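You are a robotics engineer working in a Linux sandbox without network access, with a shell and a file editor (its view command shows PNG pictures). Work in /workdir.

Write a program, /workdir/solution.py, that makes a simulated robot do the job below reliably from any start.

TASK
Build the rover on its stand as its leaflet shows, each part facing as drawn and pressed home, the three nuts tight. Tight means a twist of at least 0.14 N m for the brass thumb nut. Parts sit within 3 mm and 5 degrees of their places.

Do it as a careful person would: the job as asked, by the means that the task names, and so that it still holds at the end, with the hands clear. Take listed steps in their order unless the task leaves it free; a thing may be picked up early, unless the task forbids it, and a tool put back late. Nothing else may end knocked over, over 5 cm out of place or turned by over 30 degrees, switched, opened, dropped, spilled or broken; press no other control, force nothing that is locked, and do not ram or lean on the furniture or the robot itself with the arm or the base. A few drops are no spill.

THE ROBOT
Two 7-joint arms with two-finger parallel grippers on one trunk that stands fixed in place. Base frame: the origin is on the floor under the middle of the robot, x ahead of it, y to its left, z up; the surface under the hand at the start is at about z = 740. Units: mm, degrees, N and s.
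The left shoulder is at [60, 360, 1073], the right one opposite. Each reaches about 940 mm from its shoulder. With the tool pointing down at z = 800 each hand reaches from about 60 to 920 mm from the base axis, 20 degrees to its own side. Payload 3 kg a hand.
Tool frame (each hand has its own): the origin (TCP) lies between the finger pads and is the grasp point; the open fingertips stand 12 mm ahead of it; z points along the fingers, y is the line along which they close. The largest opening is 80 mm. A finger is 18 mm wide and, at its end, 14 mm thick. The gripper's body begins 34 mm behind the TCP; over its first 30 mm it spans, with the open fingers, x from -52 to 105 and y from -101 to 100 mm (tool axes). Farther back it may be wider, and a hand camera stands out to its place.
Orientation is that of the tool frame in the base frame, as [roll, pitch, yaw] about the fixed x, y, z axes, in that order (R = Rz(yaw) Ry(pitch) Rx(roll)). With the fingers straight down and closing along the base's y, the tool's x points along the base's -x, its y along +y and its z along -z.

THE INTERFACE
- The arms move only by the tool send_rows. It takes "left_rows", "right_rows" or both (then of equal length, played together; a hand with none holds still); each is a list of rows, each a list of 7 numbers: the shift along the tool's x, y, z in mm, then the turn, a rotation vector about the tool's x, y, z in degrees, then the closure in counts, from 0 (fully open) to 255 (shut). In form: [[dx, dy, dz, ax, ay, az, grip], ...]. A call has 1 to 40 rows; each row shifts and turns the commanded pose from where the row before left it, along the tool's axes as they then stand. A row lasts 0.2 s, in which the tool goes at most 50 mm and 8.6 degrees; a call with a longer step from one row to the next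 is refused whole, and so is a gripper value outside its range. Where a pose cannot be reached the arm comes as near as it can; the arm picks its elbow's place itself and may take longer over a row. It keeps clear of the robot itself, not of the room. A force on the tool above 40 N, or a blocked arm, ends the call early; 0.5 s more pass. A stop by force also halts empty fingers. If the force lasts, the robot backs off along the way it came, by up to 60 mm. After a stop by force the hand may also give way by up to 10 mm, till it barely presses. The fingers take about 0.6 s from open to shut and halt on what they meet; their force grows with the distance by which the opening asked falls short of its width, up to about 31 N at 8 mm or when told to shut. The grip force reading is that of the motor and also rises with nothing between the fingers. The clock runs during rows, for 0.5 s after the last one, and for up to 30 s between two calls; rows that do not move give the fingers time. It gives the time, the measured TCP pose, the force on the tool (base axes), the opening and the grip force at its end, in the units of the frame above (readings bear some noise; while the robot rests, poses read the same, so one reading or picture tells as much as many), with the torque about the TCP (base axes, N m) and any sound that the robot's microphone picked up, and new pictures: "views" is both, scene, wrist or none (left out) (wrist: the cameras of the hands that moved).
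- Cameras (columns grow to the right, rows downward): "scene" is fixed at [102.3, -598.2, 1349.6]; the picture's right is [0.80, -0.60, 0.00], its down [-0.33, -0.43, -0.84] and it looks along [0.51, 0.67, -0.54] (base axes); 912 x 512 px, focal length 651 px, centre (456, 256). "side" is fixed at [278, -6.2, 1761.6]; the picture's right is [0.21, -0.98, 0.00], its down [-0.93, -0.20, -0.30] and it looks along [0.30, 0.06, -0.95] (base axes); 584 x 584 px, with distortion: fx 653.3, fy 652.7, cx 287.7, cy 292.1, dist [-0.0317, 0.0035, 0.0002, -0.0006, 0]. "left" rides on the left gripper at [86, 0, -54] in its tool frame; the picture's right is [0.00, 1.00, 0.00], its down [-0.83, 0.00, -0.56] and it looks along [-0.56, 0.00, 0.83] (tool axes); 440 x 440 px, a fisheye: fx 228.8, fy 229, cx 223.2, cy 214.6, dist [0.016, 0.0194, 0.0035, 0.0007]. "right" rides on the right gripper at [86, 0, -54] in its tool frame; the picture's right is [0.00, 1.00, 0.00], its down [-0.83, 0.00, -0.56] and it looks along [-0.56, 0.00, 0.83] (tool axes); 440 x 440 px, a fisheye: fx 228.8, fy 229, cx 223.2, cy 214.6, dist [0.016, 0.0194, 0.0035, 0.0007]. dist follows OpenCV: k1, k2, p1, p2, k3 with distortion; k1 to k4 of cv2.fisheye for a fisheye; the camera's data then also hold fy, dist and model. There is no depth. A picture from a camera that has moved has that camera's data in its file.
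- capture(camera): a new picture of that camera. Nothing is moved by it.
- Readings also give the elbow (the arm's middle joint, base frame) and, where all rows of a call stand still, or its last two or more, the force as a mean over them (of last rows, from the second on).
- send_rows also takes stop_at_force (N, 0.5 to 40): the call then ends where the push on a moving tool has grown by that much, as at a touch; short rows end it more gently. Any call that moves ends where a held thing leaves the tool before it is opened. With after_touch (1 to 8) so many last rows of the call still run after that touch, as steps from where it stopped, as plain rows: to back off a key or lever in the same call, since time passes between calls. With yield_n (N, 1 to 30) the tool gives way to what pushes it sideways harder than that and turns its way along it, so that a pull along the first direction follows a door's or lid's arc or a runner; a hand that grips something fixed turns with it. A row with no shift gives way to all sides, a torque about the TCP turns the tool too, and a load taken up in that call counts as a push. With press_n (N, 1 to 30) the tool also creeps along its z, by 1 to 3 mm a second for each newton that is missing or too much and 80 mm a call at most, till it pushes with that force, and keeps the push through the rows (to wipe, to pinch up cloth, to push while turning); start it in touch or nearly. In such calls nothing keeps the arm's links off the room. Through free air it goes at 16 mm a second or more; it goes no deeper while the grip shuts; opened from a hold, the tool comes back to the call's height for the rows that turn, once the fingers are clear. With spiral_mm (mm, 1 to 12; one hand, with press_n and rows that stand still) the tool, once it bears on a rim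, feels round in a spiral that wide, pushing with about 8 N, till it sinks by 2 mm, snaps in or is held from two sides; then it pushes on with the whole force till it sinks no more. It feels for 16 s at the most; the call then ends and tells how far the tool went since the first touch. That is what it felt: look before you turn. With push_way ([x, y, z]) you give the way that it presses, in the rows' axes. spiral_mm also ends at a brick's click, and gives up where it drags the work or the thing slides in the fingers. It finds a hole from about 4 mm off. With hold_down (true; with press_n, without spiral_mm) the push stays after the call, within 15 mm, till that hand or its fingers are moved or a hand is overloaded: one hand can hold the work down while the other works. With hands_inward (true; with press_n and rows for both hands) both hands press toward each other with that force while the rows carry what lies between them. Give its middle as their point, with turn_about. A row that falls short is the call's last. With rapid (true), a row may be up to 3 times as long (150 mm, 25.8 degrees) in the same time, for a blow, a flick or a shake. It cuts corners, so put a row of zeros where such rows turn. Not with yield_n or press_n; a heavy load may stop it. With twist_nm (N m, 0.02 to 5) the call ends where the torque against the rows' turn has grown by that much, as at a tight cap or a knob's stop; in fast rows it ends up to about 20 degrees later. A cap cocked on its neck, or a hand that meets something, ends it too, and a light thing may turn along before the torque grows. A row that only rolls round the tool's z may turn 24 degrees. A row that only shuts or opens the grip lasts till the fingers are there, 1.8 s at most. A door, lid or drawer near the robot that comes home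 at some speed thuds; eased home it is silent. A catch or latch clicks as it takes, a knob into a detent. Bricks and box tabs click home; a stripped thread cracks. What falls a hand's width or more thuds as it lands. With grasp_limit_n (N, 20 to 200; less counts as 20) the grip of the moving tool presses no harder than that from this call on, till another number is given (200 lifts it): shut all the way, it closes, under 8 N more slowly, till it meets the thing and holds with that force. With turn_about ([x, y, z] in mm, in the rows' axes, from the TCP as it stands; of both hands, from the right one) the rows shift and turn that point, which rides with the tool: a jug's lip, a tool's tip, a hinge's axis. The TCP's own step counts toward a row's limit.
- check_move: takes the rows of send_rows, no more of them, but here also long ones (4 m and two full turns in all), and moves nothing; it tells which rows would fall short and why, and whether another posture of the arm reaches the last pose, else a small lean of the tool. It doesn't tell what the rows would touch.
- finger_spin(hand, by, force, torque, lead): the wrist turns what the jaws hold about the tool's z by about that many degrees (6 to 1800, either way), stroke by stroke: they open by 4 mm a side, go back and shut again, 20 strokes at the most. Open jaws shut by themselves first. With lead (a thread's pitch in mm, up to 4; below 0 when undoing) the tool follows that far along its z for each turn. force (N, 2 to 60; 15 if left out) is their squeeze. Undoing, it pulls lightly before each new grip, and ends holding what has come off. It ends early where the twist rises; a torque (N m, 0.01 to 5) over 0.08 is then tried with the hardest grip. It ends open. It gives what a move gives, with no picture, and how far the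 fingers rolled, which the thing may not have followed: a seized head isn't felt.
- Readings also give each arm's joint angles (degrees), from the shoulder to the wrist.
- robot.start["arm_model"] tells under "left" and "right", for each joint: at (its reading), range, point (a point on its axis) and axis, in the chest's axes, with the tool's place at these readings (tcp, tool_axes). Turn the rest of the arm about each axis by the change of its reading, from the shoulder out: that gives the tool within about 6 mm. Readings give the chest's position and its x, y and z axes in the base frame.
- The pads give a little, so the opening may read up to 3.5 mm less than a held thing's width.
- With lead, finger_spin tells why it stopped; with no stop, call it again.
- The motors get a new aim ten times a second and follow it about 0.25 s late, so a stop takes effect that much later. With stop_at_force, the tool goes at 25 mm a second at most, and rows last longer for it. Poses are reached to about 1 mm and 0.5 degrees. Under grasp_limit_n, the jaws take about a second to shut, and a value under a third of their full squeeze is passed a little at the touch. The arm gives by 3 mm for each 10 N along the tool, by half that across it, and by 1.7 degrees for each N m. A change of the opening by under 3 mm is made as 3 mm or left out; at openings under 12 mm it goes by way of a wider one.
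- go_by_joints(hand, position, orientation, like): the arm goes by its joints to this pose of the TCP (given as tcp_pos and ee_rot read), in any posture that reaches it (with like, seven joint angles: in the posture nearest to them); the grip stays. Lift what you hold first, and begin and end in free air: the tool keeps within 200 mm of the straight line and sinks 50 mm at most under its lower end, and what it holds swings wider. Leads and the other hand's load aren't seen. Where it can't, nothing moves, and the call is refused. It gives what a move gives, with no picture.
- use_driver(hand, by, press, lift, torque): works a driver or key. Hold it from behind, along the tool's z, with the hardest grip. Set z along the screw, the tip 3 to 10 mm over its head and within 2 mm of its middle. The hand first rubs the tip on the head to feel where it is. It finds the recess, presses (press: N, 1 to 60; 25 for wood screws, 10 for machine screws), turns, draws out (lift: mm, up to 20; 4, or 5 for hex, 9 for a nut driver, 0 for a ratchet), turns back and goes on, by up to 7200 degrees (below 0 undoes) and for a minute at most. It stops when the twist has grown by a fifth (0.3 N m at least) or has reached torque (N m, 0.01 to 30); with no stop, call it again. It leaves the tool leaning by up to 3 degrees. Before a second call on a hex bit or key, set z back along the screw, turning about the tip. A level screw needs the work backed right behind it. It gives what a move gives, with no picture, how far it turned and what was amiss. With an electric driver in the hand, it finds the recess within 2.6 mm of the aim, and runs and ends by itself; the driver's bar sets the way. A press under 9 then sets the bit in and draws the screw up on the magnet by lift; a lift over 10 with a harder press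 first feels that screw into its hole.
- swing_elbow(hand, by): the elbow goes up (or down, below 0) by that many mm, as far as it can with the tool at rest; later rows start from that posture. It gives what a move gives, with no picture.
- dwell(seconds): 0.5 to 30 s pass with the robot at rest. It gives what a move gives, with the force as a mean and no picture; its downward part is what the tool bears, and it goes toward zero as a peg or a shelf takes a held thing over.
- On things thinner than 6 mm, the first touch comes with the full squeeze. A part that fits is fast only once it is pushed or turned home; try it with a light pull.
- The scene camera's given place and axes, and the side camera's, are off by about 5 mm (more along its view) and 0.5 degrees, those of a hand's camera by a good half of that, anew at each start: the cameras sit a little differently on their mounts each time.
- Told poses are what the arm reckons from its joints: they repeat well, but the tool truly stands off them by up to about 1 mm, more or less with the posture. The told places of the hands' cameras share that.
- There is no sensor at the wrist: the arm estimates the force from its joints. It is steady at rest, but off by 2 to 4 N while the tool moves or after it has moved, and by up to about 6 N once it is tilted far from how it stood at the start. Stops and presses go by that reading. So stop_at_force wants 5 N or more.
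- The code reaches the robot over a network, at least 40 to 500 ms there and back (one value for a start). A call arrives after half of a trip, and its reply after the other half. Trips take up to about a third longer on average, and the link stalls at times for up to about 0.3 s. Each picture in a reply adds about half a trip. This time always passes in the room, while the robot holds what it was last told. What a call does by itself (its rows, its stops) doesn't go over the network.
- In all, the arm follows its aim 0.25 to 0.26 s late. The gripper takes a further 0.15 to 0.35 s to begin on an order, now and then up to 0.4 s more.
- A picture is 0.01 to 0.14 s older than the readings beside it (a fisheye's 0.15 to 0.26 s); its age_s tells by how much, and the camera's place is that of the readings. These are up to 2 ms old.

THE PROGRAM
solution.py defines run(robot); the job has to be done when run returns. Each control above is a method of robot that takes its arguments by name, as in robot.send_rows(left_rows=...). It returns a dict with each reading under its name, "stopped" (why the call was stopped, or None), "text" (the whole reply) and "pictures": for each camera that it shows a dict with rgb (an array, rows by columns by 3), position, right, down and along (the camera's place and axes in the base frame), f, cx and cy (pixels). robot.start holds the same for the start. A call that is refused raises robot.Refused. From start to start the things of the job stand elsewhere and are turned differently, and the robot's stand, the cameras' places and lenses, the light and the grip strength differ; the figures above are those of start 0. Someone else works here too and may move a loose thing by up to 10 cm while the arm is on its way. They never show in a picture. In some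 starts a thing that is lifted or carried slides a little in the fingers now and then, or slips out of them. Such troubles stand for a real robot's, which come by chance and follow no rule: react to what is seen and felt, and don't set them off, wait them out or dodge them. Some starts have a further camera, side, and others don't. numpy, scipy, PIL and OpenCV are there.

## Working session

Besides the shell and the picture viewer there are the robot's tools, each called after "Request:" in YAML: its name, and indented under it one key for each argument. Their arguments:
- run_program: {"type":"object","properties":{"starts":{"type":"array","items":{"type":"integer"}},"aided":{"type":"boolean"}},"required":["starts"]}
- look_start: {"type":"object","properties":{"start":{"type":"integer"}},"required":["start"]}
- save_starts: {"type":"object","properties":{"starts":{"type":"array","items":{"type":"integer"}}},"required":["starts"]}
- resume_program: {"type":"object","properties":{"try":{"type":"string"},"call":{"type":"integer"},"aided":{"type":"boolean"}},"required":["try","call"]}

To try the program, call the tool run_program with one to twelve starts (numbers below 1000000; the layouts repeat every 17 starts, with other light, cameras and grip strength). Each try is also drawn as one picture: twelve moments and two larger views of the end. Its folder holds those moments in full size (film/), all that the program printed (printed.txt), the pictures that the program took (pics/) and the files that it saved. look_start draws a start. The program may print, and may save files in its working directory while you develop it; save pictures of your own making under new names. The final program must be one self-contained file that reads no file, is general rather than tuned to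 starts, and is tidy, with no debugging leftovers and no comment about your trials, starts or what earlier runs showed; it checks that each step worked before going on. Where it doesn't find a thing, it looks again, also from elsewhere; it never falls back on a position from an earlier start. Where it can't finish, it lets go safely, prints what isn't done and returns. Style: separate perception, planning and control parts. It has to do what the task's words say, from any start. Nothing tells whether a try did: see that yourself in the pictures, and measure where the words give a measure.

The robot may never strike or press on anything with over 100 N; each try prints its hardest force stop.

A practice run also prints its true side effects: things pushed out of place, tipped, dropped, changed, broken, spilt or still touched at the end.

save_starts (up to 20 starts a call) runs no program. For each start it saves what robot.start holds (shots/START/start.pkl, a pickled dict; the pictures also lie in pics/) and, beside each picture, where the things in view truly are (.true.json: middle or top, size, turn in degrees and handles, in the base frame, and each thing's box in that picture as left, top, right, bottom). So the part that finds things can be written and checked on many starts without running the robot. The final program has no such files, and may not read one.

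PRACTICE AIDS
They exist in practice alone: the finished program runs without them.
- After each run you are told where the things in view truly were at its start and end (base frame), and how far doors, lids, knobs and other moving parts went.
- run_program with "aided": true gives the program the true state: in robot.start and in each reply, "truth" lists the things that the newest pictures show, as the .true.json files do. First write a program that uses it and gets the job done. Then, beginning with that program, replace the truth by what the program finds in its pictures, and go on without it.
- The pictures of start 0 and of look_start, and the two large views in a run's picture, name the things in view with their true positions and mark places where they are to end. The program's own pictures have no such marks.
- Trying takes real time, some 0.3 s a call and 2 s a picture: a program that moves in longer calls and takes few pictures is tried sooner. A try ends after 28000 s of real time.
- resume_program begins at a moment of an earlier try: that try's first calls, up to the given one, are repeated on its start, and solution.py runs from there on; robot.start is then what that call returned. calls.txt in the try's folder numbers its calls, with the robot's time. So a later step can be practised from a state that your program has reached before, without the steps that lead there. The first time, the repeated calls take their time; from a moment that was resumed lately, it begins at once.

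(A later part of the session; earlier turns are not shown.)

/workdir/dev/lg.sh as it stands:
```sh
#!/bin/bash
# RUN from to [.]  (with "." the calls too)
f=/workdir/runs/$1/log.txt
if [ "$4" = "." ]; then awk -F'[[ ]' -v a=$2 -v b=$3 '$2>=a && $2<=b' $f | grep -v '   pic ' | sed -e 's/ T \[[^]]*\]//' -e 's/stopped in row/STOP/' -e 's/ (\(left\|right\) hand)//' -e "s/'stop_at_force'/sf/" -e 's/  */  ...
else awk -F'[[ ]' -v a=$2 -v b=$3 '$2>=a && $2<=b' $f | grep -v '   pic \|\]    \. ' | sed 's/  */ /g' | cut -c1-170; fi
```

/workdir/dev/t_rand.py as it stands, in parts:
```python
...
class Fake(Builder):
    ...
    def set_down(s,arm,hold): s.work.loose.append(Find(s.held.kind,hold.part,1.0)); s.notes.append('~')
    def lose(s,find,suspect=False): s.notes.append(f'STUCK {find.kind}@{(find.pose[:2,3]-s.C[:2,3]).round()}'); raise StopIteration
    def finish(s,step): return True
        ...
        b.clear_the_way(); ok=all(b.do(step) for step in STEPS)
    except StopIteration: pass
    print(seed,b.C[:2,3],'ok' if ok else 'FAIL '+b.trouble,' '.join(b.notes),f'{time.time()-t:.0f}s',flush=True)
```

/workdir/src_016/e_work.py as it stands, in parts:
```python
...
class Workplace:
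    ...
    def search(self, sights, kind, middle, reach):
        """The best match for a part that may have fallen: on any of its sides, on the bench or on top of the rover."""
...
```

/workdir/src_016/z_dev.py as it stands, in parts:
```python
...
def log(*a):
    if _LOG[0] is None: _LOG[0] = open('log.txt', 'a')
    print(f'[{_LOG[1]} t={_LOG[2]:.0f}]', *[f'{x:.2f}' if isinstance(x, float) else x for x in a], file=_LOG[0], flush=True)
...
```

```bash
cd /workdir; sed -i 's/raise StopIteration/raise IndexError/; s/except StopIteration/except IndexError/' dev/t_rand.py; (nice -n 15 python3 dev/t_rand.py 5 120 > /tmp/rand1.txt 2>&1 &); grep -n "===== left wheel" runs/016_start155/log.txt; awk '/===== left wheel/{f=1} f' runs/016_start155/log.txt | grep -v '   pic ' | sed -e 's/stopped in row/STOP/' -e 's/  */ /g' | cut -c1-250 | head -70
```

```text
1375:[1136 t=1705] ===== left wheel
[1136 t=1705] ===== left wheel
[1137 t=1711] . r n=16 [ 431.3 -599.4 1029.1] yaw=155 err=1.7/0.3 w=37.9 F [-1. -0.1 -1.2] T [-0.02, 0.04, 0.18] q [-52 -16 19 142 7 53 -13] 
[1138 t=1712] . r n=1 [ 429.8 -600.2 1029.2] yaw=155 err=0.9/0.3 w=37.9 F [-1. 0.1 -0.6] T [-0.03, -0.02, 0.28] q [-52 -16 19 142 7 53 -13] 
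[1138 t=1712] take wheel [705.5 145.9 771. ] left cost 3.8 tilt -18 rough False width 55.6 pick 0.1 open 72 place 2.2 [587. 36. 31. -98.] [682. 22. 23. -90.]
[1139 t=1716] . l n=15 [704.1 153.4 834.5] yaw=90 err=3.5/0.7 w=71.7 F [-2.3 2.2 -0.5] T [-0.22, -0.29, 0.22] q [ 0 40 17 101 10 38 -86] 
[1140 t=1716] . l n=1 [703.9 153.7 834.1] yaw=90 err=4.0/0.5 w=71.7 F [-1.8 3.2 0. ] T [-0.28, -0.18, 0.22] q [ 0 40 17 101 10 37 -86] 
[1141 t=1717] . l n=2 [703.9 153.8 834.2] yaw=90 err=3.9/0.5 w=71.7 F [-1.7 3.2 -0.1] T [-0.29, -0.18, 0.21] q [ 0 40 17 101 10 37 -86] 
[1142 t=1718] . l n=2 [705.4 153.4 837.8] yaw=90 err=0.3/0.2 w=71.7 F [-1.3 3.5 -1.3] T [-0.34, -0.09, 0.21] q [ -1 40 18 101 11 37 -86] 
[1143 t=1719] . l n=1 [705.4 153.5 837.9] yaw=90 err=0.5/0.2 w=71.7 F [-1.3 3.5 -1.3] T [-0.34, -0.1, 0.21] q [ -1 40 18 101 11 37 -86] 
[1144 t=1719] confirm wheel 0.92 [0.3 0.9 0.2]
[1145 t=1720] . l n=3 [705.2 152.3 819.4] yaw=90 err=0.3/0.3 w=71.7 F [-1.5 2. -0.2] T [-0.13, -0.24, 0.25] q [ 0 42 18 100 11 36 -86] 
[1146 t=1723] . l n=9 {'stop_at_force': 7} [705.2 152. 777.4] yaw=90 err=0.3/0.2 w=71.7 F [-1.1 2.7 0.3] T [-0.17, -0.3, 0.21] q [ 0 47 17 99 10 32 -87] 
[1147 t=1724] . l n=1 [705.2 152. 777.7] yaw=90 err=0.1/0.3 w=71.7 F [-1.2 2.7 0.3] T [-0.18, -0.31, 0.21] q [ 0 47 17 99 10 32 -87] 
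[1148 t=1724] confirm wheel 0.86 [-0.2 2. 0.3]
[1149 t=1726] . l n=2 [705.3 152.1 777.6] yaw=90 err=0.1/0.2 w=54.9 F [-1.3 2.4 0.3] T [-0.15, -0.3, 0.19] q [ 0 47 17 99 10 32 -87] 
[1150 t=1726] . l n=1 [705.3 152.1 777.6] yaw=90 err=0.1/0.2 w=54.9 F [-1.3 2.3 0.3] T [-0.14, -0.31, 0.2] q [ 0 47 17 99 10 32 -87] 
[1152 t=1728] . l n=3 [704.9 152. 812. ] yaw=90 err=0.7/0.2 w=54.9 F [-1.3 2.7 -1.5] T [-0.23, -0.22, 0.13] q [ -1 43 18 100 10 35 -86] 
[1153 t=1728] . l n=1 [704.5 152. 832.1] yaw=90 err=0.8/0.2 w=54.9 F [-2.1 3.5 -0.4] T [-0.17, -0.39, 0.09] q [ -1 40 18 101 10 36 -86] 
[1154 t=1731] . l n=4 [841.9 70. 833.7] yaw=86 err=1.4/0.2 w=54.9 F [-2.5 4.3 -2.2] T [-0.4, -0.34, 0.02] q [ 11 60 12 71 2 22 -81] 
[1155 t=1732] . l n=2 [841.7 70.1 788.4] yaw=86 err=1.1/0.2 w=54.9 F [-1.5 4.3 -1.3] T [-0.32, -0.25, -0.06] q [ 11 66 12 68 2 20 -82] 
[1156 t=1733] . l n=1 [841.7 70.2 788.3] yaw=86 err=0.9/0.2 w=54.9 F [-1.5 4.2 -1.4] T [-0.31, -0.25, -0.05] q [ 11 66 12 68 2 20 -82] 
[1157 t=1733] slide [0. 0. 0.] score 0.62915164 width 54.90 54.90
[1158 t=1735] . l n=1 [841.7 70.2 788.3] yaw=86 err=0.9/0.2 w=54.9 F [-1.6 4.1 -1.3] T [-0.31, -0.26, -0.06] q [ 11 66 12 68 2 20 -82] 
[1159 t=1736] . l n=2 {'stop_at_force': 7} [841.5 64.9 788.1] yaw=86 err=0.8/0.2 w=54.9 F [-2.5 5.2 -0.8] T [-0.37, -0.31, -0.04] q [ 12 66 12 67 2 20 -81] 
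[1160 t=1737] . l n=2 [841.5 64.9 788. ] yaw=86 err=0.7/0.2 w=54.9 F [-2.4 5.2 -0.9] T [-0.37, -0.29, -0.03] q [ 12 66 12 67 2 20 -81] 
[1161 t=1738] . l n=2 [841.7 66.1 787.7] yaw=86 err=0.7/0.2 w=54.9 F [-2.5 5.2 -0.5] T [-0.35, -0.28, -0.02] q [ 12 66 12 67 2 20 -82] 
[1162 t=1739] . l n=2 [841.2 65. 787.2] yaw=86 err=0.6/0.4 w=54.9 F [-0.1 2.7 -0.7] T [-0.16, -0.14, 0.01] q [ 12 66 12 67 2 20 -81] 
[1163 t=1741] . l n=6 {'stop_at_force': 7} [841.3 50.8 786.9] yaw=86 err=3.0/0.3 w=54.9 F [-1.6 5.6 -1.3] T [-0.29, -0.32, 0.05] q [ 13 68 12 64 2 21 -80] STOP 6 (left hand): the force on the tool changed by as much as was asked; the commanded pose n
[1164 t=1742] . l n=1 {'stop_at_force': 7} [841.3 50.6 787.2] yaw=86 err=2.7/0.4 w=54.9 F [-1.5 9.7 -1.8] T [-0.28, -0.32, -0.02] q [ 14 68 12 64 2 21 -80] 
[1164 t=1742] felt left wheel 0.13
[1165 t=1743] . l n=3 [842.3 50. 787.3] yaw=86 err=7.3/0.3 w=54.9 F [-1.6 18. -1.2] T [-0.32, -0.2, 0.0] q [ 14 68 11 64 1 21 -79] 
[1166 t=1744] . l n=3 [842.3 49.1 787.3] yaw=86 err=10.7/0.4 w=54.9 F [-6.3 23.7 -1.1] T [-0.27, -0.16, -0.12] q [ 14 68 11 64 1 21 -79] heard: snap
[1167 t=1745] . l n=4 [842.1 49.3 787.2] yaw=86 err=0.3/0.4 w=54.9 F [-0.3 5.8 -2.6] T [-0.3, -0.18, -0.06] q [ 14 68 12 64 1 21 -80] 
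[1167 t=1745] pressed left wheel -1.17 True
[1168 t=1747] . l n=2 [842.1 49.1 787.7] yaw=86 err=0.5/0.3 w=57.9 F [-2.4 3.5 0.4] T [-0.16, -0.35, 0.05] q [ 14 68 11 64 1 21 -79] 
[1169 t=1748] . l n=5 [842.3 49.2 847.9] yaw=86 err=0.7/0.3 w=57.9 F [-2.3 3. -1.4] T [-0.19, -0.31, 0.05] q [ 13 60 12 69 1 24 -78] 
[1170 t=1749] . l n=1 [842.3 49.3 847.7] yaw=86 err=0.5/0.3 w=57.9 F [-2.6 3. -1.3] T [-0.17, -0.34, 0.06] q [ 13 60 12 69 1 24 -78] 
[1171 t=1749] seat left wheel 0.66 [2.3 0.9 4.4] rover [-1.5 -2.4 1.4 -0. 0.1 -0.2]
[1172 t=1751] . l n=1 [841.6 49.3 867.2] yaw=86 err=0.8/0.3 w=57.9 F [-2.3 3.2 -0.8] T [-0.15, -0.32, 0.1] q [ 13 58 12 70 1 25 -78] 
[1173 t=1753] . l n=10 [824.6 50.9 891.6] yaw=158 err=0.4/0.4 w=57.9 F [-1.7 2.8 -0.7] T [-0.27, -0.32, -0.1] q [ 29 54 -10 70 12 36 -6] 
[1174 t=1754] . l n=1 [824.7 51. 891.6] yaw=158 err=0.3/0.2 w=57.9 F [-1.7 2.7 -0.6] T [-0.26, -0.31, -0.08] q [ 29 54 -10 70 12 36 -6] 
[1175 t=1755] . l n=1 [824.6 51. 891.6] yaw=158 err=0.4/0.2 w=57.9 F [-1.7 2.7 -0.7] T [-0.26, -0.32, -0.08] q [ 29 54 -10 70 12 36 -6] 
[1176 t=1755] seat left wheel 0.97 [0.8 3. 4.8] rover [-0.1 -2.9 0.6 0.3 0. -1.3]
[1177 t=1758] . l n=8 [810.8 12. 883.8] yaw=101 err=0.3/0.3 w=57.9 F [-1.9 1.8 1. ] T [-0.07, -0.16, 0.0] q [ 32 59 -9 59 -10 48 -45] 
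[1178 t=1758] . l n=1 [810.8 12. 883.8] yaw=101 err=0.3/0.3 w=57.9 F [-2. 1.7 1.5] T [-0.08, -0.14, 0.04] q [ 32 59 -9 59 -10 48 -45] 
[1179 t=1759] . l n=1 [810.8 12. 883.8] yaw=101 err=0.3/0.3 w=57.9 F [-2. 1.7 1.6] T [-0.07, -0.13, 0.04] q [ 32 59 -9 59 -10 48 -45] 
[1180 t=1759] seat left wheel 0.97 [1.9 3.1 3.1] rover [-0.5 -4. 0.7 0.3 0. -1. ]
[1181 t=1764] . l n=15 [841.5 88.4 883.4] yaw=-145 err=0.7/0.1 w=57.9 F [-2.4 3.1 -0.8] T [-0.24, -0.33, 0.04] q [ 23 59 -10 59 29 50 37] 
[1182 t=1764] . l n=1 [841.6 88.5 883.5] yaw=-145 err=0.6/0.2 w=57.9 F [-2.4 3.6 -1.1] T [-0.31, -0.36, 0.04] q [ 23 59 -10 59 29 50 37] 
[1183 t=1765] . l n=1 [841.6 88.5 883.5] yaw=-145 err=0.6/0.2 w=57.9 F [-2.4 3.5 -1.1] T [-0.31, -0.37, 0.04] q [ 23 59 -10 59 29 50 37] 
[1184 t=1765] seat left wheel 0.83 [1.4 3.4 2.3] rover [ 0.1 -3.4 0.4 0.4 -0. -0.8]
[1184 t=1765] SETBACK the part isn't seen in its place
[1184 t=1765] DONE left wheel True
[1184 t=1765] ===== right wheel
[1185 t=1770] . l n=16 [ 428.2 599.1 1029.6] yaw=-155 err=2.0/0.2 w=57.9 F [-1.2 0.9 0.3] T [0.04, -0.16, -0.03] q [ 4 -19 -36 142 -13 55 2] 
[1186 t=1771] . l n=1 [ 428.7 599.1 1029.7] yaw=-155 err=1.6/0.2 w=57.9 F [-1.6 0.7 0.7] T [0.07, -0.21, 0.0] q [ 4 -19 -36 142 -13 55 2] 
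[1187 t=1772] . l n=2 [ 428.6 599.1 1029.6] yaw=-155 err=1.7/0.2 w=57.9 F [-1.6 0.7 0.7] T [0.06, -0.22, 0.0] q [ 4 -19 -36 142 -13 55 2] 
[1188 t=1773] . l n=2 [ 430.6 599.9 1030.4] yaw=-155 err=0.8/0.2 w=57.9 F [-2.1 -0.1 -0.1] T [0.11, -0.35, 0.06] q [ 4 -19 -36 141 -13 55 2] 
[1189 t=1774] . l n=0 {'joints': 1} [ 430.4 599.6 1030.1] yaw=-155 err=0.0/0.0 w=57.9 F [-1.8 1.4 0.8] T [-0.1, -0.23, 0.03] q [-16 -16 -17 142 -6 54 -4] 
[1189 t=1774] take wheel [ 705.8 -184.4 771. ] right cost 3.6 tilt -24 rough False width 55.6 pick 0.1 open 72 place 1.0 [ 581. 39. 40. -110.] [694. 41. 31. -97.]
[1190 t=1778] . r n=15 [ 705.7 -192.3 840.2] yaw=-90 err=1.2/0.2 w=71.9 F [-1.5 -0.5 -0.9] T [-0.05, -0.02, 0.19] q [-23 45 37 104 -2 36 -84] 
[1191 t=1778] . r n=1 [ 705.6 -192.1 840.2] yaw=-90 err=1.4/0.3 w=71.9 F [-1.6 -0.3 -0.5] T [-0.11, 0.01, 0.15] q [-23 45 37 104 -2 36 -84] 
[1192 t=1779] . r n=2 [ 705.6 -192.3 840.3] yaw=-90 err=1.3/0.3 w=71.9 F [-1.6 -0.4 -0.5] T [-0.09, 0.02, 0.16] q [-23 45 37 104 -2 36 -84] 
[1193 t=1780] . r n=1 [ 705.6 -192.3 840.3] yaw=-90 err=1.3/0.3 w=71.9 F [-1.6 -0.4 -0.4] T [-0.1, 0.02, 0.16] q [-23 45 37 104 -2 36 -84] 
[1194 t=1780] confirm wheel 0.82 [0.2 0.6 0.2]
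[1195 t=1782] . r n=3 [ 707. -191.9 822.2] yaw=-90 err=1.3/0.3 w=71.9 F [-0.9 -0.8 1.5] T [0.0, 0.0, 0.27] q [-22 47 36 103 -2 35 -84] 
[1196 t=1784] . r n=9 {'stop_at_force': 7} [ 706.8 -191.9 780.4] yaw=-90 err=1.3/0.3 w=71.9 F [-0.3 0.8 0.2] T [-0.13, -0.03, 0.38] q [-21 52 34 101 -4 32 -85] 
[1197 t=1785] . r n=1 [ 706.7 -191.9 780.5] yaw=-90 err=1.3/0.3 w=71.9 F [-0.3 0.7 0.2] T [-0.13, -0.03, 0.38] q [-21 52 34 101 -4 32 -85] 
[1198 t=1785] confirm wheel 0.83 [-0.1 2.5 0.3]
[1199 t=1787] . r n=2 [ 706.7 -192. 780.9] yaw=-89 err=1.5/0.4 w=54.8 F [-1.6 0.7 3.1] T [-0.03, -0.13, 0.33] q [-21 52 34 101 -4 32 -85] 
```

```bash
cd /workdir; grep "pic " runs/016_start155/log.txt | tail -22 | cut -c1-80; python3 dev/vw.py 016_start155 1157,1171,1176,1180,1184 ; cat dev/vw.py
```

```text
[1075 t=1612]     pic 114 taken
[1100 t=1648]     pic 117 discover
[1100 t=1648]     pic 117 discover
[1100 t=1648]     pic 117 discover
[1108 t=1669]     pic 118 confirm
[1112 t=1673]     pic 119 confirm
[1115 t=1676]     pic 120 taken
[1121 t=1683]     pic 121 hover
[1136 t=1705]     pic 122 seat
[1144 t=1719]     pic 123 confirm
[1148 t=1724]     pic 124 confirm
[1151 t=1726]     pic 125 taken
[1157 t=1733]     pic 126 hover
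[1171 t=1749]     pic 127 seat
[1176 t=1755]     pic 128 seat
[1180 t=1759]     pic 129 seat
[1184 t=1765]     pic 130 seat
[1194 t=1780]     pic 131 confirm
[1198 t=1785]     pic 132 confirm
[1201 t=1788]     pic 133 taken
[1209 t=1795]     pic 134 hover
[1225 t=1817]     pic 135 seat
"""python3 dev/vw.py RUN call[,call..] [full]: seen | drawn for kept views"""
import sys
sys.path.insert(0,'/workdir/dev')
from lib import *
def records(run):
    f=open(f'/workdir/runs/{run}/views.pkl','rb'); out=[]
    while True:
        try: out.append(pickle.load(f))
        except EOFError: return out
_cams={}
def view_of(run,r):
    fs=sorted((f for f in glob.glob(f'/workdir/runs/{run}/pics/*.png') if '/000_' not in f),key=lambda f:int(f.split('/')[-1].split('_')[0]))
    d=readpic(fs[r['pic']-1])
    cam=_cams.setdefault((run,r['side']),None) or Camera(d); _cams[(run,r['side'])]=cam
    cam.mount=r['mount']; cam.bench=r['bench']
    v=View(cam,d,r['tool'],r['width'])
    scene=[([Solid(MATERIALS[m],p,h,ro) for m,p,h,ro in shape],pose) for shape,pose in r['scene']]
    return v,scene
if __name__=='__main__':
    tiles=[]
    args=sys.argv[1:]; margin=25
    if args[-1].startswith('m'): margin=int(args.pop()[1:])
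    for run,calls in zip(args[::2],args[1::2]):
        R=records(run)
        for c in map(int,calls.split(',')):
            r=[r for r in R if r['call']==c][0]
            v,scene=view_of(run,r)
            sc=v.in_camera(list(scene)+[v.fingers]); win=window_around(v.lens,sc[:1],margin)
            cp=Comparison(v,Drawing(v.lens,sc,win,2),0); k=390/max(cp.seen.shape[:2])
            for im in (cp.seen,cp.drawn*(.4+.6*cp.weight[...,None])):
                t=np.zeros((390,390,3),np.uint8); im=cv2.resize((im*140/v.bench[1]).clip(0,255).astype(np.uint8),None,fx=k,fy=k,interpolation=cv2.INTER_CUBIC)[:390,:390]
                t[:im.shape[0],:im.shape[1]]=im; cv2.putText(t,f"{run[4:]} {c} {r['label']}",(4,14),0,.45,(255,255,0),1); tiles.append(t)
    while len(tiles)%4: tiles.append(np.zeros((390,390,3),np.uint8))
    cv2.imwrite('/workdir/pics/m.png',np.vstack([np.hstack(tiles[i:i+4]) for i in range(0,len(tiles),4)])[...,::-1])
```

View /workdir/pics/m.png

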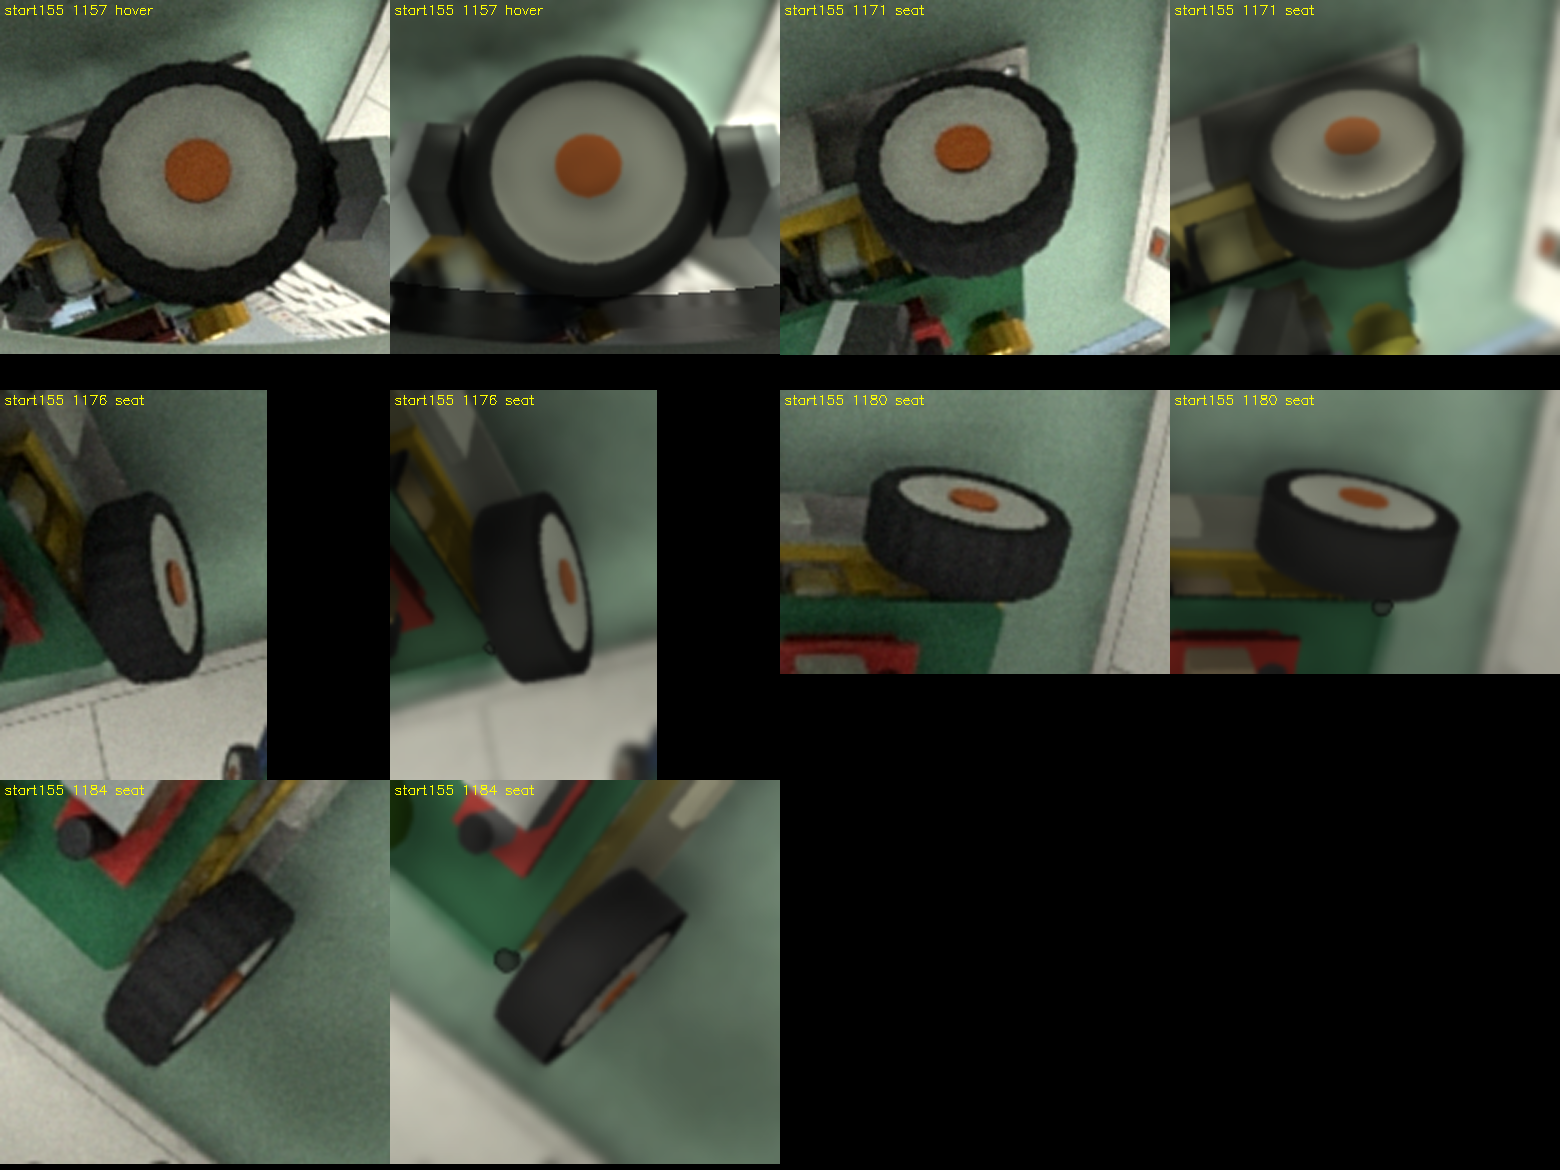

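```bash
cd /workdir; cat > /tmp/st.py <<'E'
import re,glob,numpy as np
for f in sorted(glob.glob('runs/01[246]_*/log.txt')):
    L=open(f).read().split('\n'); out=[]
    for i,l in enumerate(L):
        m=re.search(r'seat (.*?) ([\d.]+) \[(.*?)\] rover \[(.*?)\]',l)
        if m:
            r=np.array(m[4].split(),float)
            if (np.linalg.norm(r[:3])>1.9 or abs(r[5])>1.3) and float(m[2])>.55: out.append(f"{m[1]}{r[[0,1,2,5]]}")
        m=re.search(r'pressed (\w+) wheel',l)
        if m:
            w0=re.search(r'\[ *([-\d.]+) +([-\d.]+) +([-\d.]+) *\].* w=([\d.]+)',L[i-1]); w1=re.search(r'w=([\d.]+)',L[i+1])
            if w0 and w1: out.append(f'{m[1][0]}{float(w1[1])-float(w0[4]):.1f}')
    print(f[5:17],' '.join(out)[:260])
E
python3 /tmp/st.py
```

```text
012_start120 bumper[ 0.4 -1.9  0.   0.1] blue motor[-1.9 -1.2  0.2 -0.3] sensor[-1.1 -1.7  0.1  0.1] l35.1 r5.0 right wheel[-1.3  1.4  0.7  0.3]
012_start121 l32.1 r5.2
012_start122 l32.8 r5.0 right wheel[-1.4  1.7  0.8 -0. ]
012_start123 l5.2 r5.2
012_start124 l34.2 r5.1
012_start125 l33.9 r4.9
012_start126 l33.9 r5.0
012_start127 
012_start128 l33.1 left wheel[-0.8 -1.5  0.9 -0.1] r4.9
012_start129 l35.0 r5.0
012_start130 l35.1 r5.0
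012_start131 l31.1 r2.8
014_start143 l34.3 r5.1
014_start144 
014_start145 l32.0 r3.0
014_start146 l35.1 r5.1
014_start147 l35.1 r5.1
014_start148 l30.9 left wheel[-0.7 -3.3  1.6 -0.7] r5.3
014_start149 l35.0 left wheel[-0.8 -1.7  0.9 -0.4] r4.8
014_start150 yellow motor[-1.1 -1.8  0.3 -0.1]
014_start151 l35.1 left wheel[-0.3 -1.8  0.8 -0.6] r4.8
014_start152 
014_start153 l34.9 r4.9 right wheel[-0.1  1.8  0.7  0.2]
014_start154 
016_start155 driver module[-2.  -0.6  0.3 -0.2] l31.1 left wheel[-1.5 -2.4  1.4 -0.2] left wheel[-0.1 -2.9  0.6 -1.3] left wheel[-0.5 -4.   0.7 -1. ] left wheel[ 0.1 -3.4  0.4 -0.8] r3.0 right wheel[-0.3  2.3  1.3  0.2]
016_start156 l34.1 r4.9
016_start157 l35.3 r4.9
016_start158 l34.1 r4.9
016_start159 l35.2 r5.1
016_start160 rear nut[-1.8  0.9  0.4 -0. ] l33.0 left wheel[-0.3 -1.7  1.1 -0.4] r5.0 right wheel[-0.2  2.   0.9  0.4]
016_start161 l35.2 r5.1
016_start162 
016_start163 l34.9 r5.1
016_start164 l35.2 r4.8
016_start165 l30.9 r3.3
016_start166 l35.0 left wheel[-1.7 -1.5  0.9 -0.3] r5.0
```

```bash
cd /workdir; grep -n "=====\|SETBACK" runs/016_start162/log.txt | head -30 | cut -c1-110; awk '/===== deck/{f=1} f' runs/016_start162/log.txt | grep -v '   pic \|\]    \. ' | sed -e 's/  */ /g' | cut -c1-170 | head -50
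```

```text
44:[41 t=53] ===== front battery
91:[79 t=130] ===== rear battery
133:[112 t=168] ===== bumper
152:[127 t=185] SETBACK the part slipped out of the fingers
208:[171 t=250] ===== yellow motor
226:[185 t=270] SETBACK the part slipped out of the fingers
281:[229 t=330] ===== blue motor
331:[268 t=394] ===== rear sleeve
369:[298 t=436] ===== left sleeve
404:[325 t=469] ===== right sleeve
444:[357 t=511] ===== deck
622:[543 t=770] SETBACK the part isn't found
685:[612 t=865] SETBACK the part isn't found
744:[677 t=963] SETBACK the part isn't found
800:[739 t=1059] SETBACK the part isn't found
856:[801 t=1156] SETBACK the part isn't found
916:[867 t=1251] SETBACK the part isn't found
975:[932 t=1350] SETBACK the part isn't found
1039:[1002 t=1451] SETBACK the part isn't found
1100:[1069 t=1546] SETBACK the part isn't found
1158:[1133 t=1644] SETBACK the part isn't found
1214:[1195 t=1735] SETBACK the part isn't found
1270:[1257 t=1829] SETBACK the part isn't found
1322:[1315 t=1918] SETBACK the part isn't found
1376:[1375 t=2004] SETBACK the part isn't found
1436:[1441 t=2103] SETBACK the part isn't found
[357 t=511] ===== deck
[360 t=518] take deck [824.5 314.8 740. ] left cost 2.3 tilt 0 rough False width 20.0 pick 0.2 open 36 place 0.2 [689. 54. 0. -85.] [ 527. 28. 0. -155.]
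[365 t=524] confirm deck 0.92 [-0.5 1.6 0. ]
[369 t=529] confirm deck 0.83 [-0.1 0.1 0.2]
[394 t=563] search deck 0 0 1 0.87 [609.8 108.3 743.7] up [0.0, -0.0, 1.0]
[394 t=563] search deck 0 5 1 0.81 [609.9 108.3 743.3] up [0.01, -0.01, 1.0]
[406 t=581] search deck 0 0 5 0.34 [622.8 105.3 756.7] up [-0.0, -0.0, -1.0]
[406 t=581] search deck 0 5 5 0.32 [616.9 94. 749.4] up [-0.06, 0.0, -1.0]
[406 t=581] discover deck 0.34 [622.8 105.3 756.7] up [-0.0, -0.0, -1.0] yaw -29.73 fallen True
[460 t=648] search deck 0 0 1 0.79 [609.5 108.1 743.7] up [0.0, 0.0, 1.0]
[460 t=648] search deck 0 5 1 0.76 [609.7 108. 745.5] up [0.0, 0.01, 1.0]
[477 t=678] search deck 0 0 5 0.38 [609.6 128.2 756.7] up [0.0, -0.0, -1.0]
[477 t=678] search deck 0 5 5 0.35 [609.7 128.7 754.1] up [0.05, -0.01, -1.0]
[477 t=678] discover deck 0.38 [609.6 128.2 756.7] up [0.0, -0.0, -1.0] yaw 89.98 fallen True
[528 t=746] search deck 0 0 1 0.77 [609.6 108.4 743.7] up [0.0, 0.0, 1.0]
[528 t=746] search deck 0 5 1 0.73 [609.7 108.2 745.5] up [0.0, 0.01, 1.0]
[543 t=770] search deck 0 0 5 0.43 [610.6 100. 756.7] up [-0.0, -0.0, -1.0]
[543 t=770] search deck 0 5 5 0.40 [611. 100.6 752.8] up [-0.01, -0.04, -1.0]
[543 t=770] discover deck 0.43 [610.6 100. 756.7] up [-0.0, -0.0, -1.0] yaw 89.84 fallen True
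[543 t=770] SETBACK the part isn't found
[597 t=842] search deck 0 0 1 0.76 [609.4 108.4 743.7] up [0.0, 0.0, 1.0]
[597 t=842] search deck 0 5 1 0.72 [609.5 108. 745.2] up [0.0, 0.01, 1.0]
[612 t=865] search deck 0 0 5 0.40 [610.6 131.4 756.7] up [-0.0, 0.0, -1.0]
[612 t=865] search deck 0 5 5 0.36 [610.8 131.8 753.1] up [-0.05, 0.0, -1.0]
[612 t=865] discover deck 0.40 [610.6 131.4 756.7] up [-0.0, 0.0, -1.0] yaw -90.15 fallen True
[612 t=865] SETBACK the part isn't found
[664 t=939] search deck 0 0 1 0.86 [609.7 108.2 743.7] up [0.0, 0.0, 1.0]
[664 t=939] search deck 0 5 1 0.86 [609.5 108.1 745.6] up [0.0, 0.0, 1.0]
[677 t=963] search deck 0 0 5 0.38 [607.9 131.7 756.7] up [-0.0, -0.0, -1.0]
[677 t=963] search deck 0 5 5 0.38 [618.3 118.3 754.7] up [0.01, 0.01, -1.0]
[677 t=963] discover deck 0.38 [607.9 131.7 756.7] up [-0.0, -0.0, -1.0] yaw -90.06 fallen True
[677 t=963] SETBACK the part isn't found
[725 t=1036] search deck 0 0 1 0.75 [609.6 108.3 743.7] up [0.0, 0.0, 1.0]
[725 t=1036] search deck 0 5 1 0.72 [609.8 108.1 745.5] up [0.0, 0.01, 1.0]
[739 t=1059] search deck 0 0 5 0.37 [611.2 118.1 756.7] up [-0.0, -0.0, -1.0]
[739 t=1059] search deck 0 5 5 0.34 [611.6 117.9 756.7] up [-0.03, 0.02, -1.0]
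[739 t=1059] discover deck 0.37 [611.2 118.1 756.7] up [-0.0, -0.0, -1.0] yaw 0.08 fallen True
[739 t=1059] SETBACK the part isn't found
[786 t=1129] search deck 0 0 1 0.80 [609.6 108.5 743.7] up [0.0, 0.0, 1.0]
[786 t=1129] search deck 0 5 1 0.81 [609.6 108.1 745.8] up [0.0, 0.0, 1.0]
[801 t=1156] search deck 0 0 5 0.36 [616.2 119.1 756.7] up [-0.0, 0.0, -1.0]
[801 t=1156] search deck 0 5 5 0.34 [617.5 118.2 755.3] up [0.02, 0.01, -1.0]
[801 t=1156] discover deck 0.36 [616.2 119.1 756.7] up [-0.0, 0.0, -1.0] yaw -105.19 fallen True
[801 t=1156] SETBACK the part isn't found
[851 t=1226] search deck 0 0 1 0.82 [609.6 108.3 743.7] up [0.0, 0.0, 1.0]
[851 t=1226] search deck 0 5 1 0.81 [609.7 108.2 745.3] up [0.0, 0.0, 1.0]
[867 t=1251] search deck 0 0 5 0.36 [607.5 128.2 756.7] up [-0.0, -0.0, -1.0]
[867 t=1251] search deck 0 5 5 0.33 [607.7 128.8 753.2] up [-0.03, 0.02, -1.0]
[867 t=1251] discover deck 0.36 [607.5 128.2 756.7] up [-0.0, -0.0, -1.0] yaw -89.94 fallen True
[867 t=1251] SETBACK the part isn't found
```

```bash
cd /workdir; dev/lg.sh 016_start161 1005 1030 . 200
```

```text
[1005 t=1473] . r n=2 [715.6 -3.7 826.2] yaw=-0 err=0.4/0.3 w=20.8 F [-0.3 -1.2 -0.9] q [ 3 61 38 72 -38 60 -134] 
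[1006 t=1474] . r n=2 [715.6 -3.8 826.2] yaw=-0 err=0.3/0.3 w=20.8 F [-0.5 -1.4 -1.1] q [ 3 60 38 73 -39 59 -134] 
[1007 t=1475] . r n=5 {sf: 7} [715.6 -4.1 825.3] yaw=-0 err=11.6/0.3 w=20.8 F [-0.1 -0.8 -0.6] q [ 3 60 38 73 -39 59 -134] STOP 2: touch
[1008 t=1476] . r n=4 {sf: 7} [715.3 -3.3 825.2] yaw=-0 err=11.5/0.3 w=20.8 F [ 0.3 -0.6 -0.6] q [ 3 60 38 73 -38 59 -134] STOP 2: touch
[1008 t=1476] felt radio module 8.46
[1009 t=1487] . r n=3 {'press_n': 14, 'spiral_mm': 3.5} [714.2 -3.5 821.8] yaw=0 err=3.6/1.0 w=20.8 F [ 1.5 3.1 -0.5] q [ 3 61 38 73 -38 58 -135] STOP 3: it sank and bears again, or is held from two s
[1009 t=1487] spiral radio module 5.10 lateral [-1.1 0.5 5.1] False
[1010 t=1488] . r n=3 {sf: 7} [714.3 -5.2 830.5] yaw=1 err=1.8/0.2 w=20.8 F [ 0.4 -0.3 -1.4] q [ 3 60 38 73 -38 59 -135] 
[1011 t=1489] . r n=1 [714.3 -5.1 830.5] yaw=1 err=1.8/0.2 w=20.8 F [ 0.5 -0.3 -1.6] q [ 3 60 38 73 -38 59 -135] 
[1012 t=1489] slide [0. 0. 0.] score 0.6302427 width 20.80 20.80
[1013 t=1491] . r n=1 [715.3 -5.9 836.1] yaw=0 err=2.2/0.2 w=20.8 F [ 0.2 -0.6 -2.1] q [ 3 59 38 73 -38 60 -134] 
[1014 t=1492] . r n=3 {sf: 7} [715.5 -5.4 825.7] yaw=0 err=1.5/0.3 w=20.8 F [-0.1 -0.5 -0.6] q [ 3 60 37 73 -38 59 -134] 
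[1015 t=1493] . r n=2 [715.5 -5.6 825.7] yaw=0 err=1.7/0.3 w=20.8 F [-0.1 -0.5 -0.5] q [ 3 60 37 73 -38 59 -134] 
[1016 t=1494] . r n=2 [715.2 -4.1 825.6] yaw=-0 err=0.6/0.2 w=20.8 F [ 0.2 -0.4 -0.5] q [ 3 60 37 72 -38 59 -134] 
[1017 t=1495] . r n=2 [715.2 -4.1 826.6] yaw=-0 err=0.5/0.2 w=20.8 F [ 0.2 -0.2 -0.7] q [ 3 60 37 73 -38 59 -134] 
[1018 t=1496] . r n=5 {sf: 7} [714.9 -3.3 824. ] yaw=-1 err=10.7/0.3 w=20.8 F [-0.1 1.1 2.2] q [ 4 60 37 72 -38 59 -134] STOP 3: the force on the tool passed its limit at 40 N (the readings are from a
[1019 t=1498] . r n=4 {sf: 7} [714.9 -3.2 823.2] yaw=-0 err=9.9/0.2 w=20.8 F [0.1 0.2 2.3] q [ 4 60 37 72 -38 59 -134] STOP 3: touch
[1019 t=1498] felt radio module 6.50
[1020 t=1504] . r n=3 {'press_n': 14, 'spiral_mm': 3.5} [715. -3.3 816.9] yaw=0 err=6.3/0.5 w=20.8 F [1.2 0.7 0.7] q [ 4 61 37 72 -38 59 -134] STOP 3: it sank and bears again, or is held from two side
[1020 t=1504] spiral radio module 0.24 lateral [-0.4 0.6 0.2] True
[1021 t=1505] . r n=3 [715. -3.3 816.9] yaw=0 err=5.2/0.0 w=20.8 F [-3. -2.1 9.6] q [ 4 61 37 72 -38 59 -135] 
[1022 t=1506] . r n=3 [715.1 -3.3 816.9] yaw=0 err=0.1/0.0 w=20.8 F [0.5 0.3 0.2] q [ 4 61 37 72 -38 59 -134] 
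[1022 t=1506] pressed radio module 0.24 True
[1023 t=1508] . r n=2 [715. -3.3 816.9] yaw=0 err=0.0/0.0 w=26.7 F [-0.4 -0.5 -0.5] q [ 4 61 37 72 -38 59 -134] 
[1024 t=1509] . r n=5 [715.3 -4. 876.8] yaw=0 err=0.8/0.0 w=26.7 F [-0.7 -0.3 -1.6] q [ 3 56 39 73 -35 64 -135] 
[1025 t=1510] . r n=1 [715.3 -3.8 876.6] yaw=0 err=0.6/0.0 w=26.7 F [-0.9 -0.3 -1.5] q [ 3 56 39 73 -35 64 -135] 
[1026 t=1510] seat radio module 0.95 [ 0. -0.7 0.4] rover [-0.2 0.5 0.1 -0.1 0.1 -0.1]
[1026 t=1510] DONE radio module True
[1026 t=1510] ===== left wheel
[1027 t=1517] . r n=26 [ 429.4 -600.3 1030.3] yaw=155 err=0.7/0.5 w=26.7 F [ 0.5 1.6 -1.2] q [-50 -16 16 142 5 54 -12] 
[1028 t=1518] . r n=1 [ 429.6 -600.1 1029.9] yaw=155 err=0.5/0.3 w=26.7 F [ 0.6 1.5 -1.1] q [-50 -16 16 142 5 54 -12] 
[1028 t=1518] take wheel [605.9 194.2 771. ] left cost 1.2 tilt -12 rough False width 55.6 pick 0.2 open 72 place 0.2 [504. 33. 24. -95.] [638. 43. 17. -83.]
[1029 t=1522] . l n=15 [606.4 197.4 838.4] yaw=90 err=0.7/0.3 w=71.0 F [0. 2.4 2.1] q [ 7 26 7 120 16 38 -89] 
[1030 t=1522] . l n=1 [606.3 197.9 838.1] yaw=90 err=0.8/0.3 w=71.0 F [0.1 2.3 1.6] q [ 7 26 7 120 16 38 -89] 
```

```bash
cd /workdir; dev/lg.sh 016_start161 975 1004 | head -12; python3 dev/vw.py 016_start161 1012,1026 016_start162 406,477 m60
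```

```text
[976 t=1437] felt driver module 4.80
[977 t=1442] spiral driver module 1.54 lateral [0.8 1.1 1.5] False
[981 t=1448] pressed driver module 0.33 True
[985 t=1451] seat driver module 0.84 [-0.1 0.9 0.4] rover [-0.4 -0.5 0.1 -0.1 0.1 -0.5]
[985 t=1451] DONE driver module True
[985 t=1451] ===== radio module
[985 t=1451] take radio [ 712.6 -165. 740. ] right cost 2.9 tilt 0 rough False width 21.8 pick 0.2 open 38 place 1.1 [ 608. 38. 0. -141.] [ 659. 52. 0. -151.]
[989 t=1456] confirm radio 0.85 [-1.1 0.9 0.1]
[993 t=1460] confirm radio 0.70 [-2.3 -0.2 0.1]
[1002 t=1468] slide [0. 0. 0.] score 0.6431163 width 20.80 20.80
```

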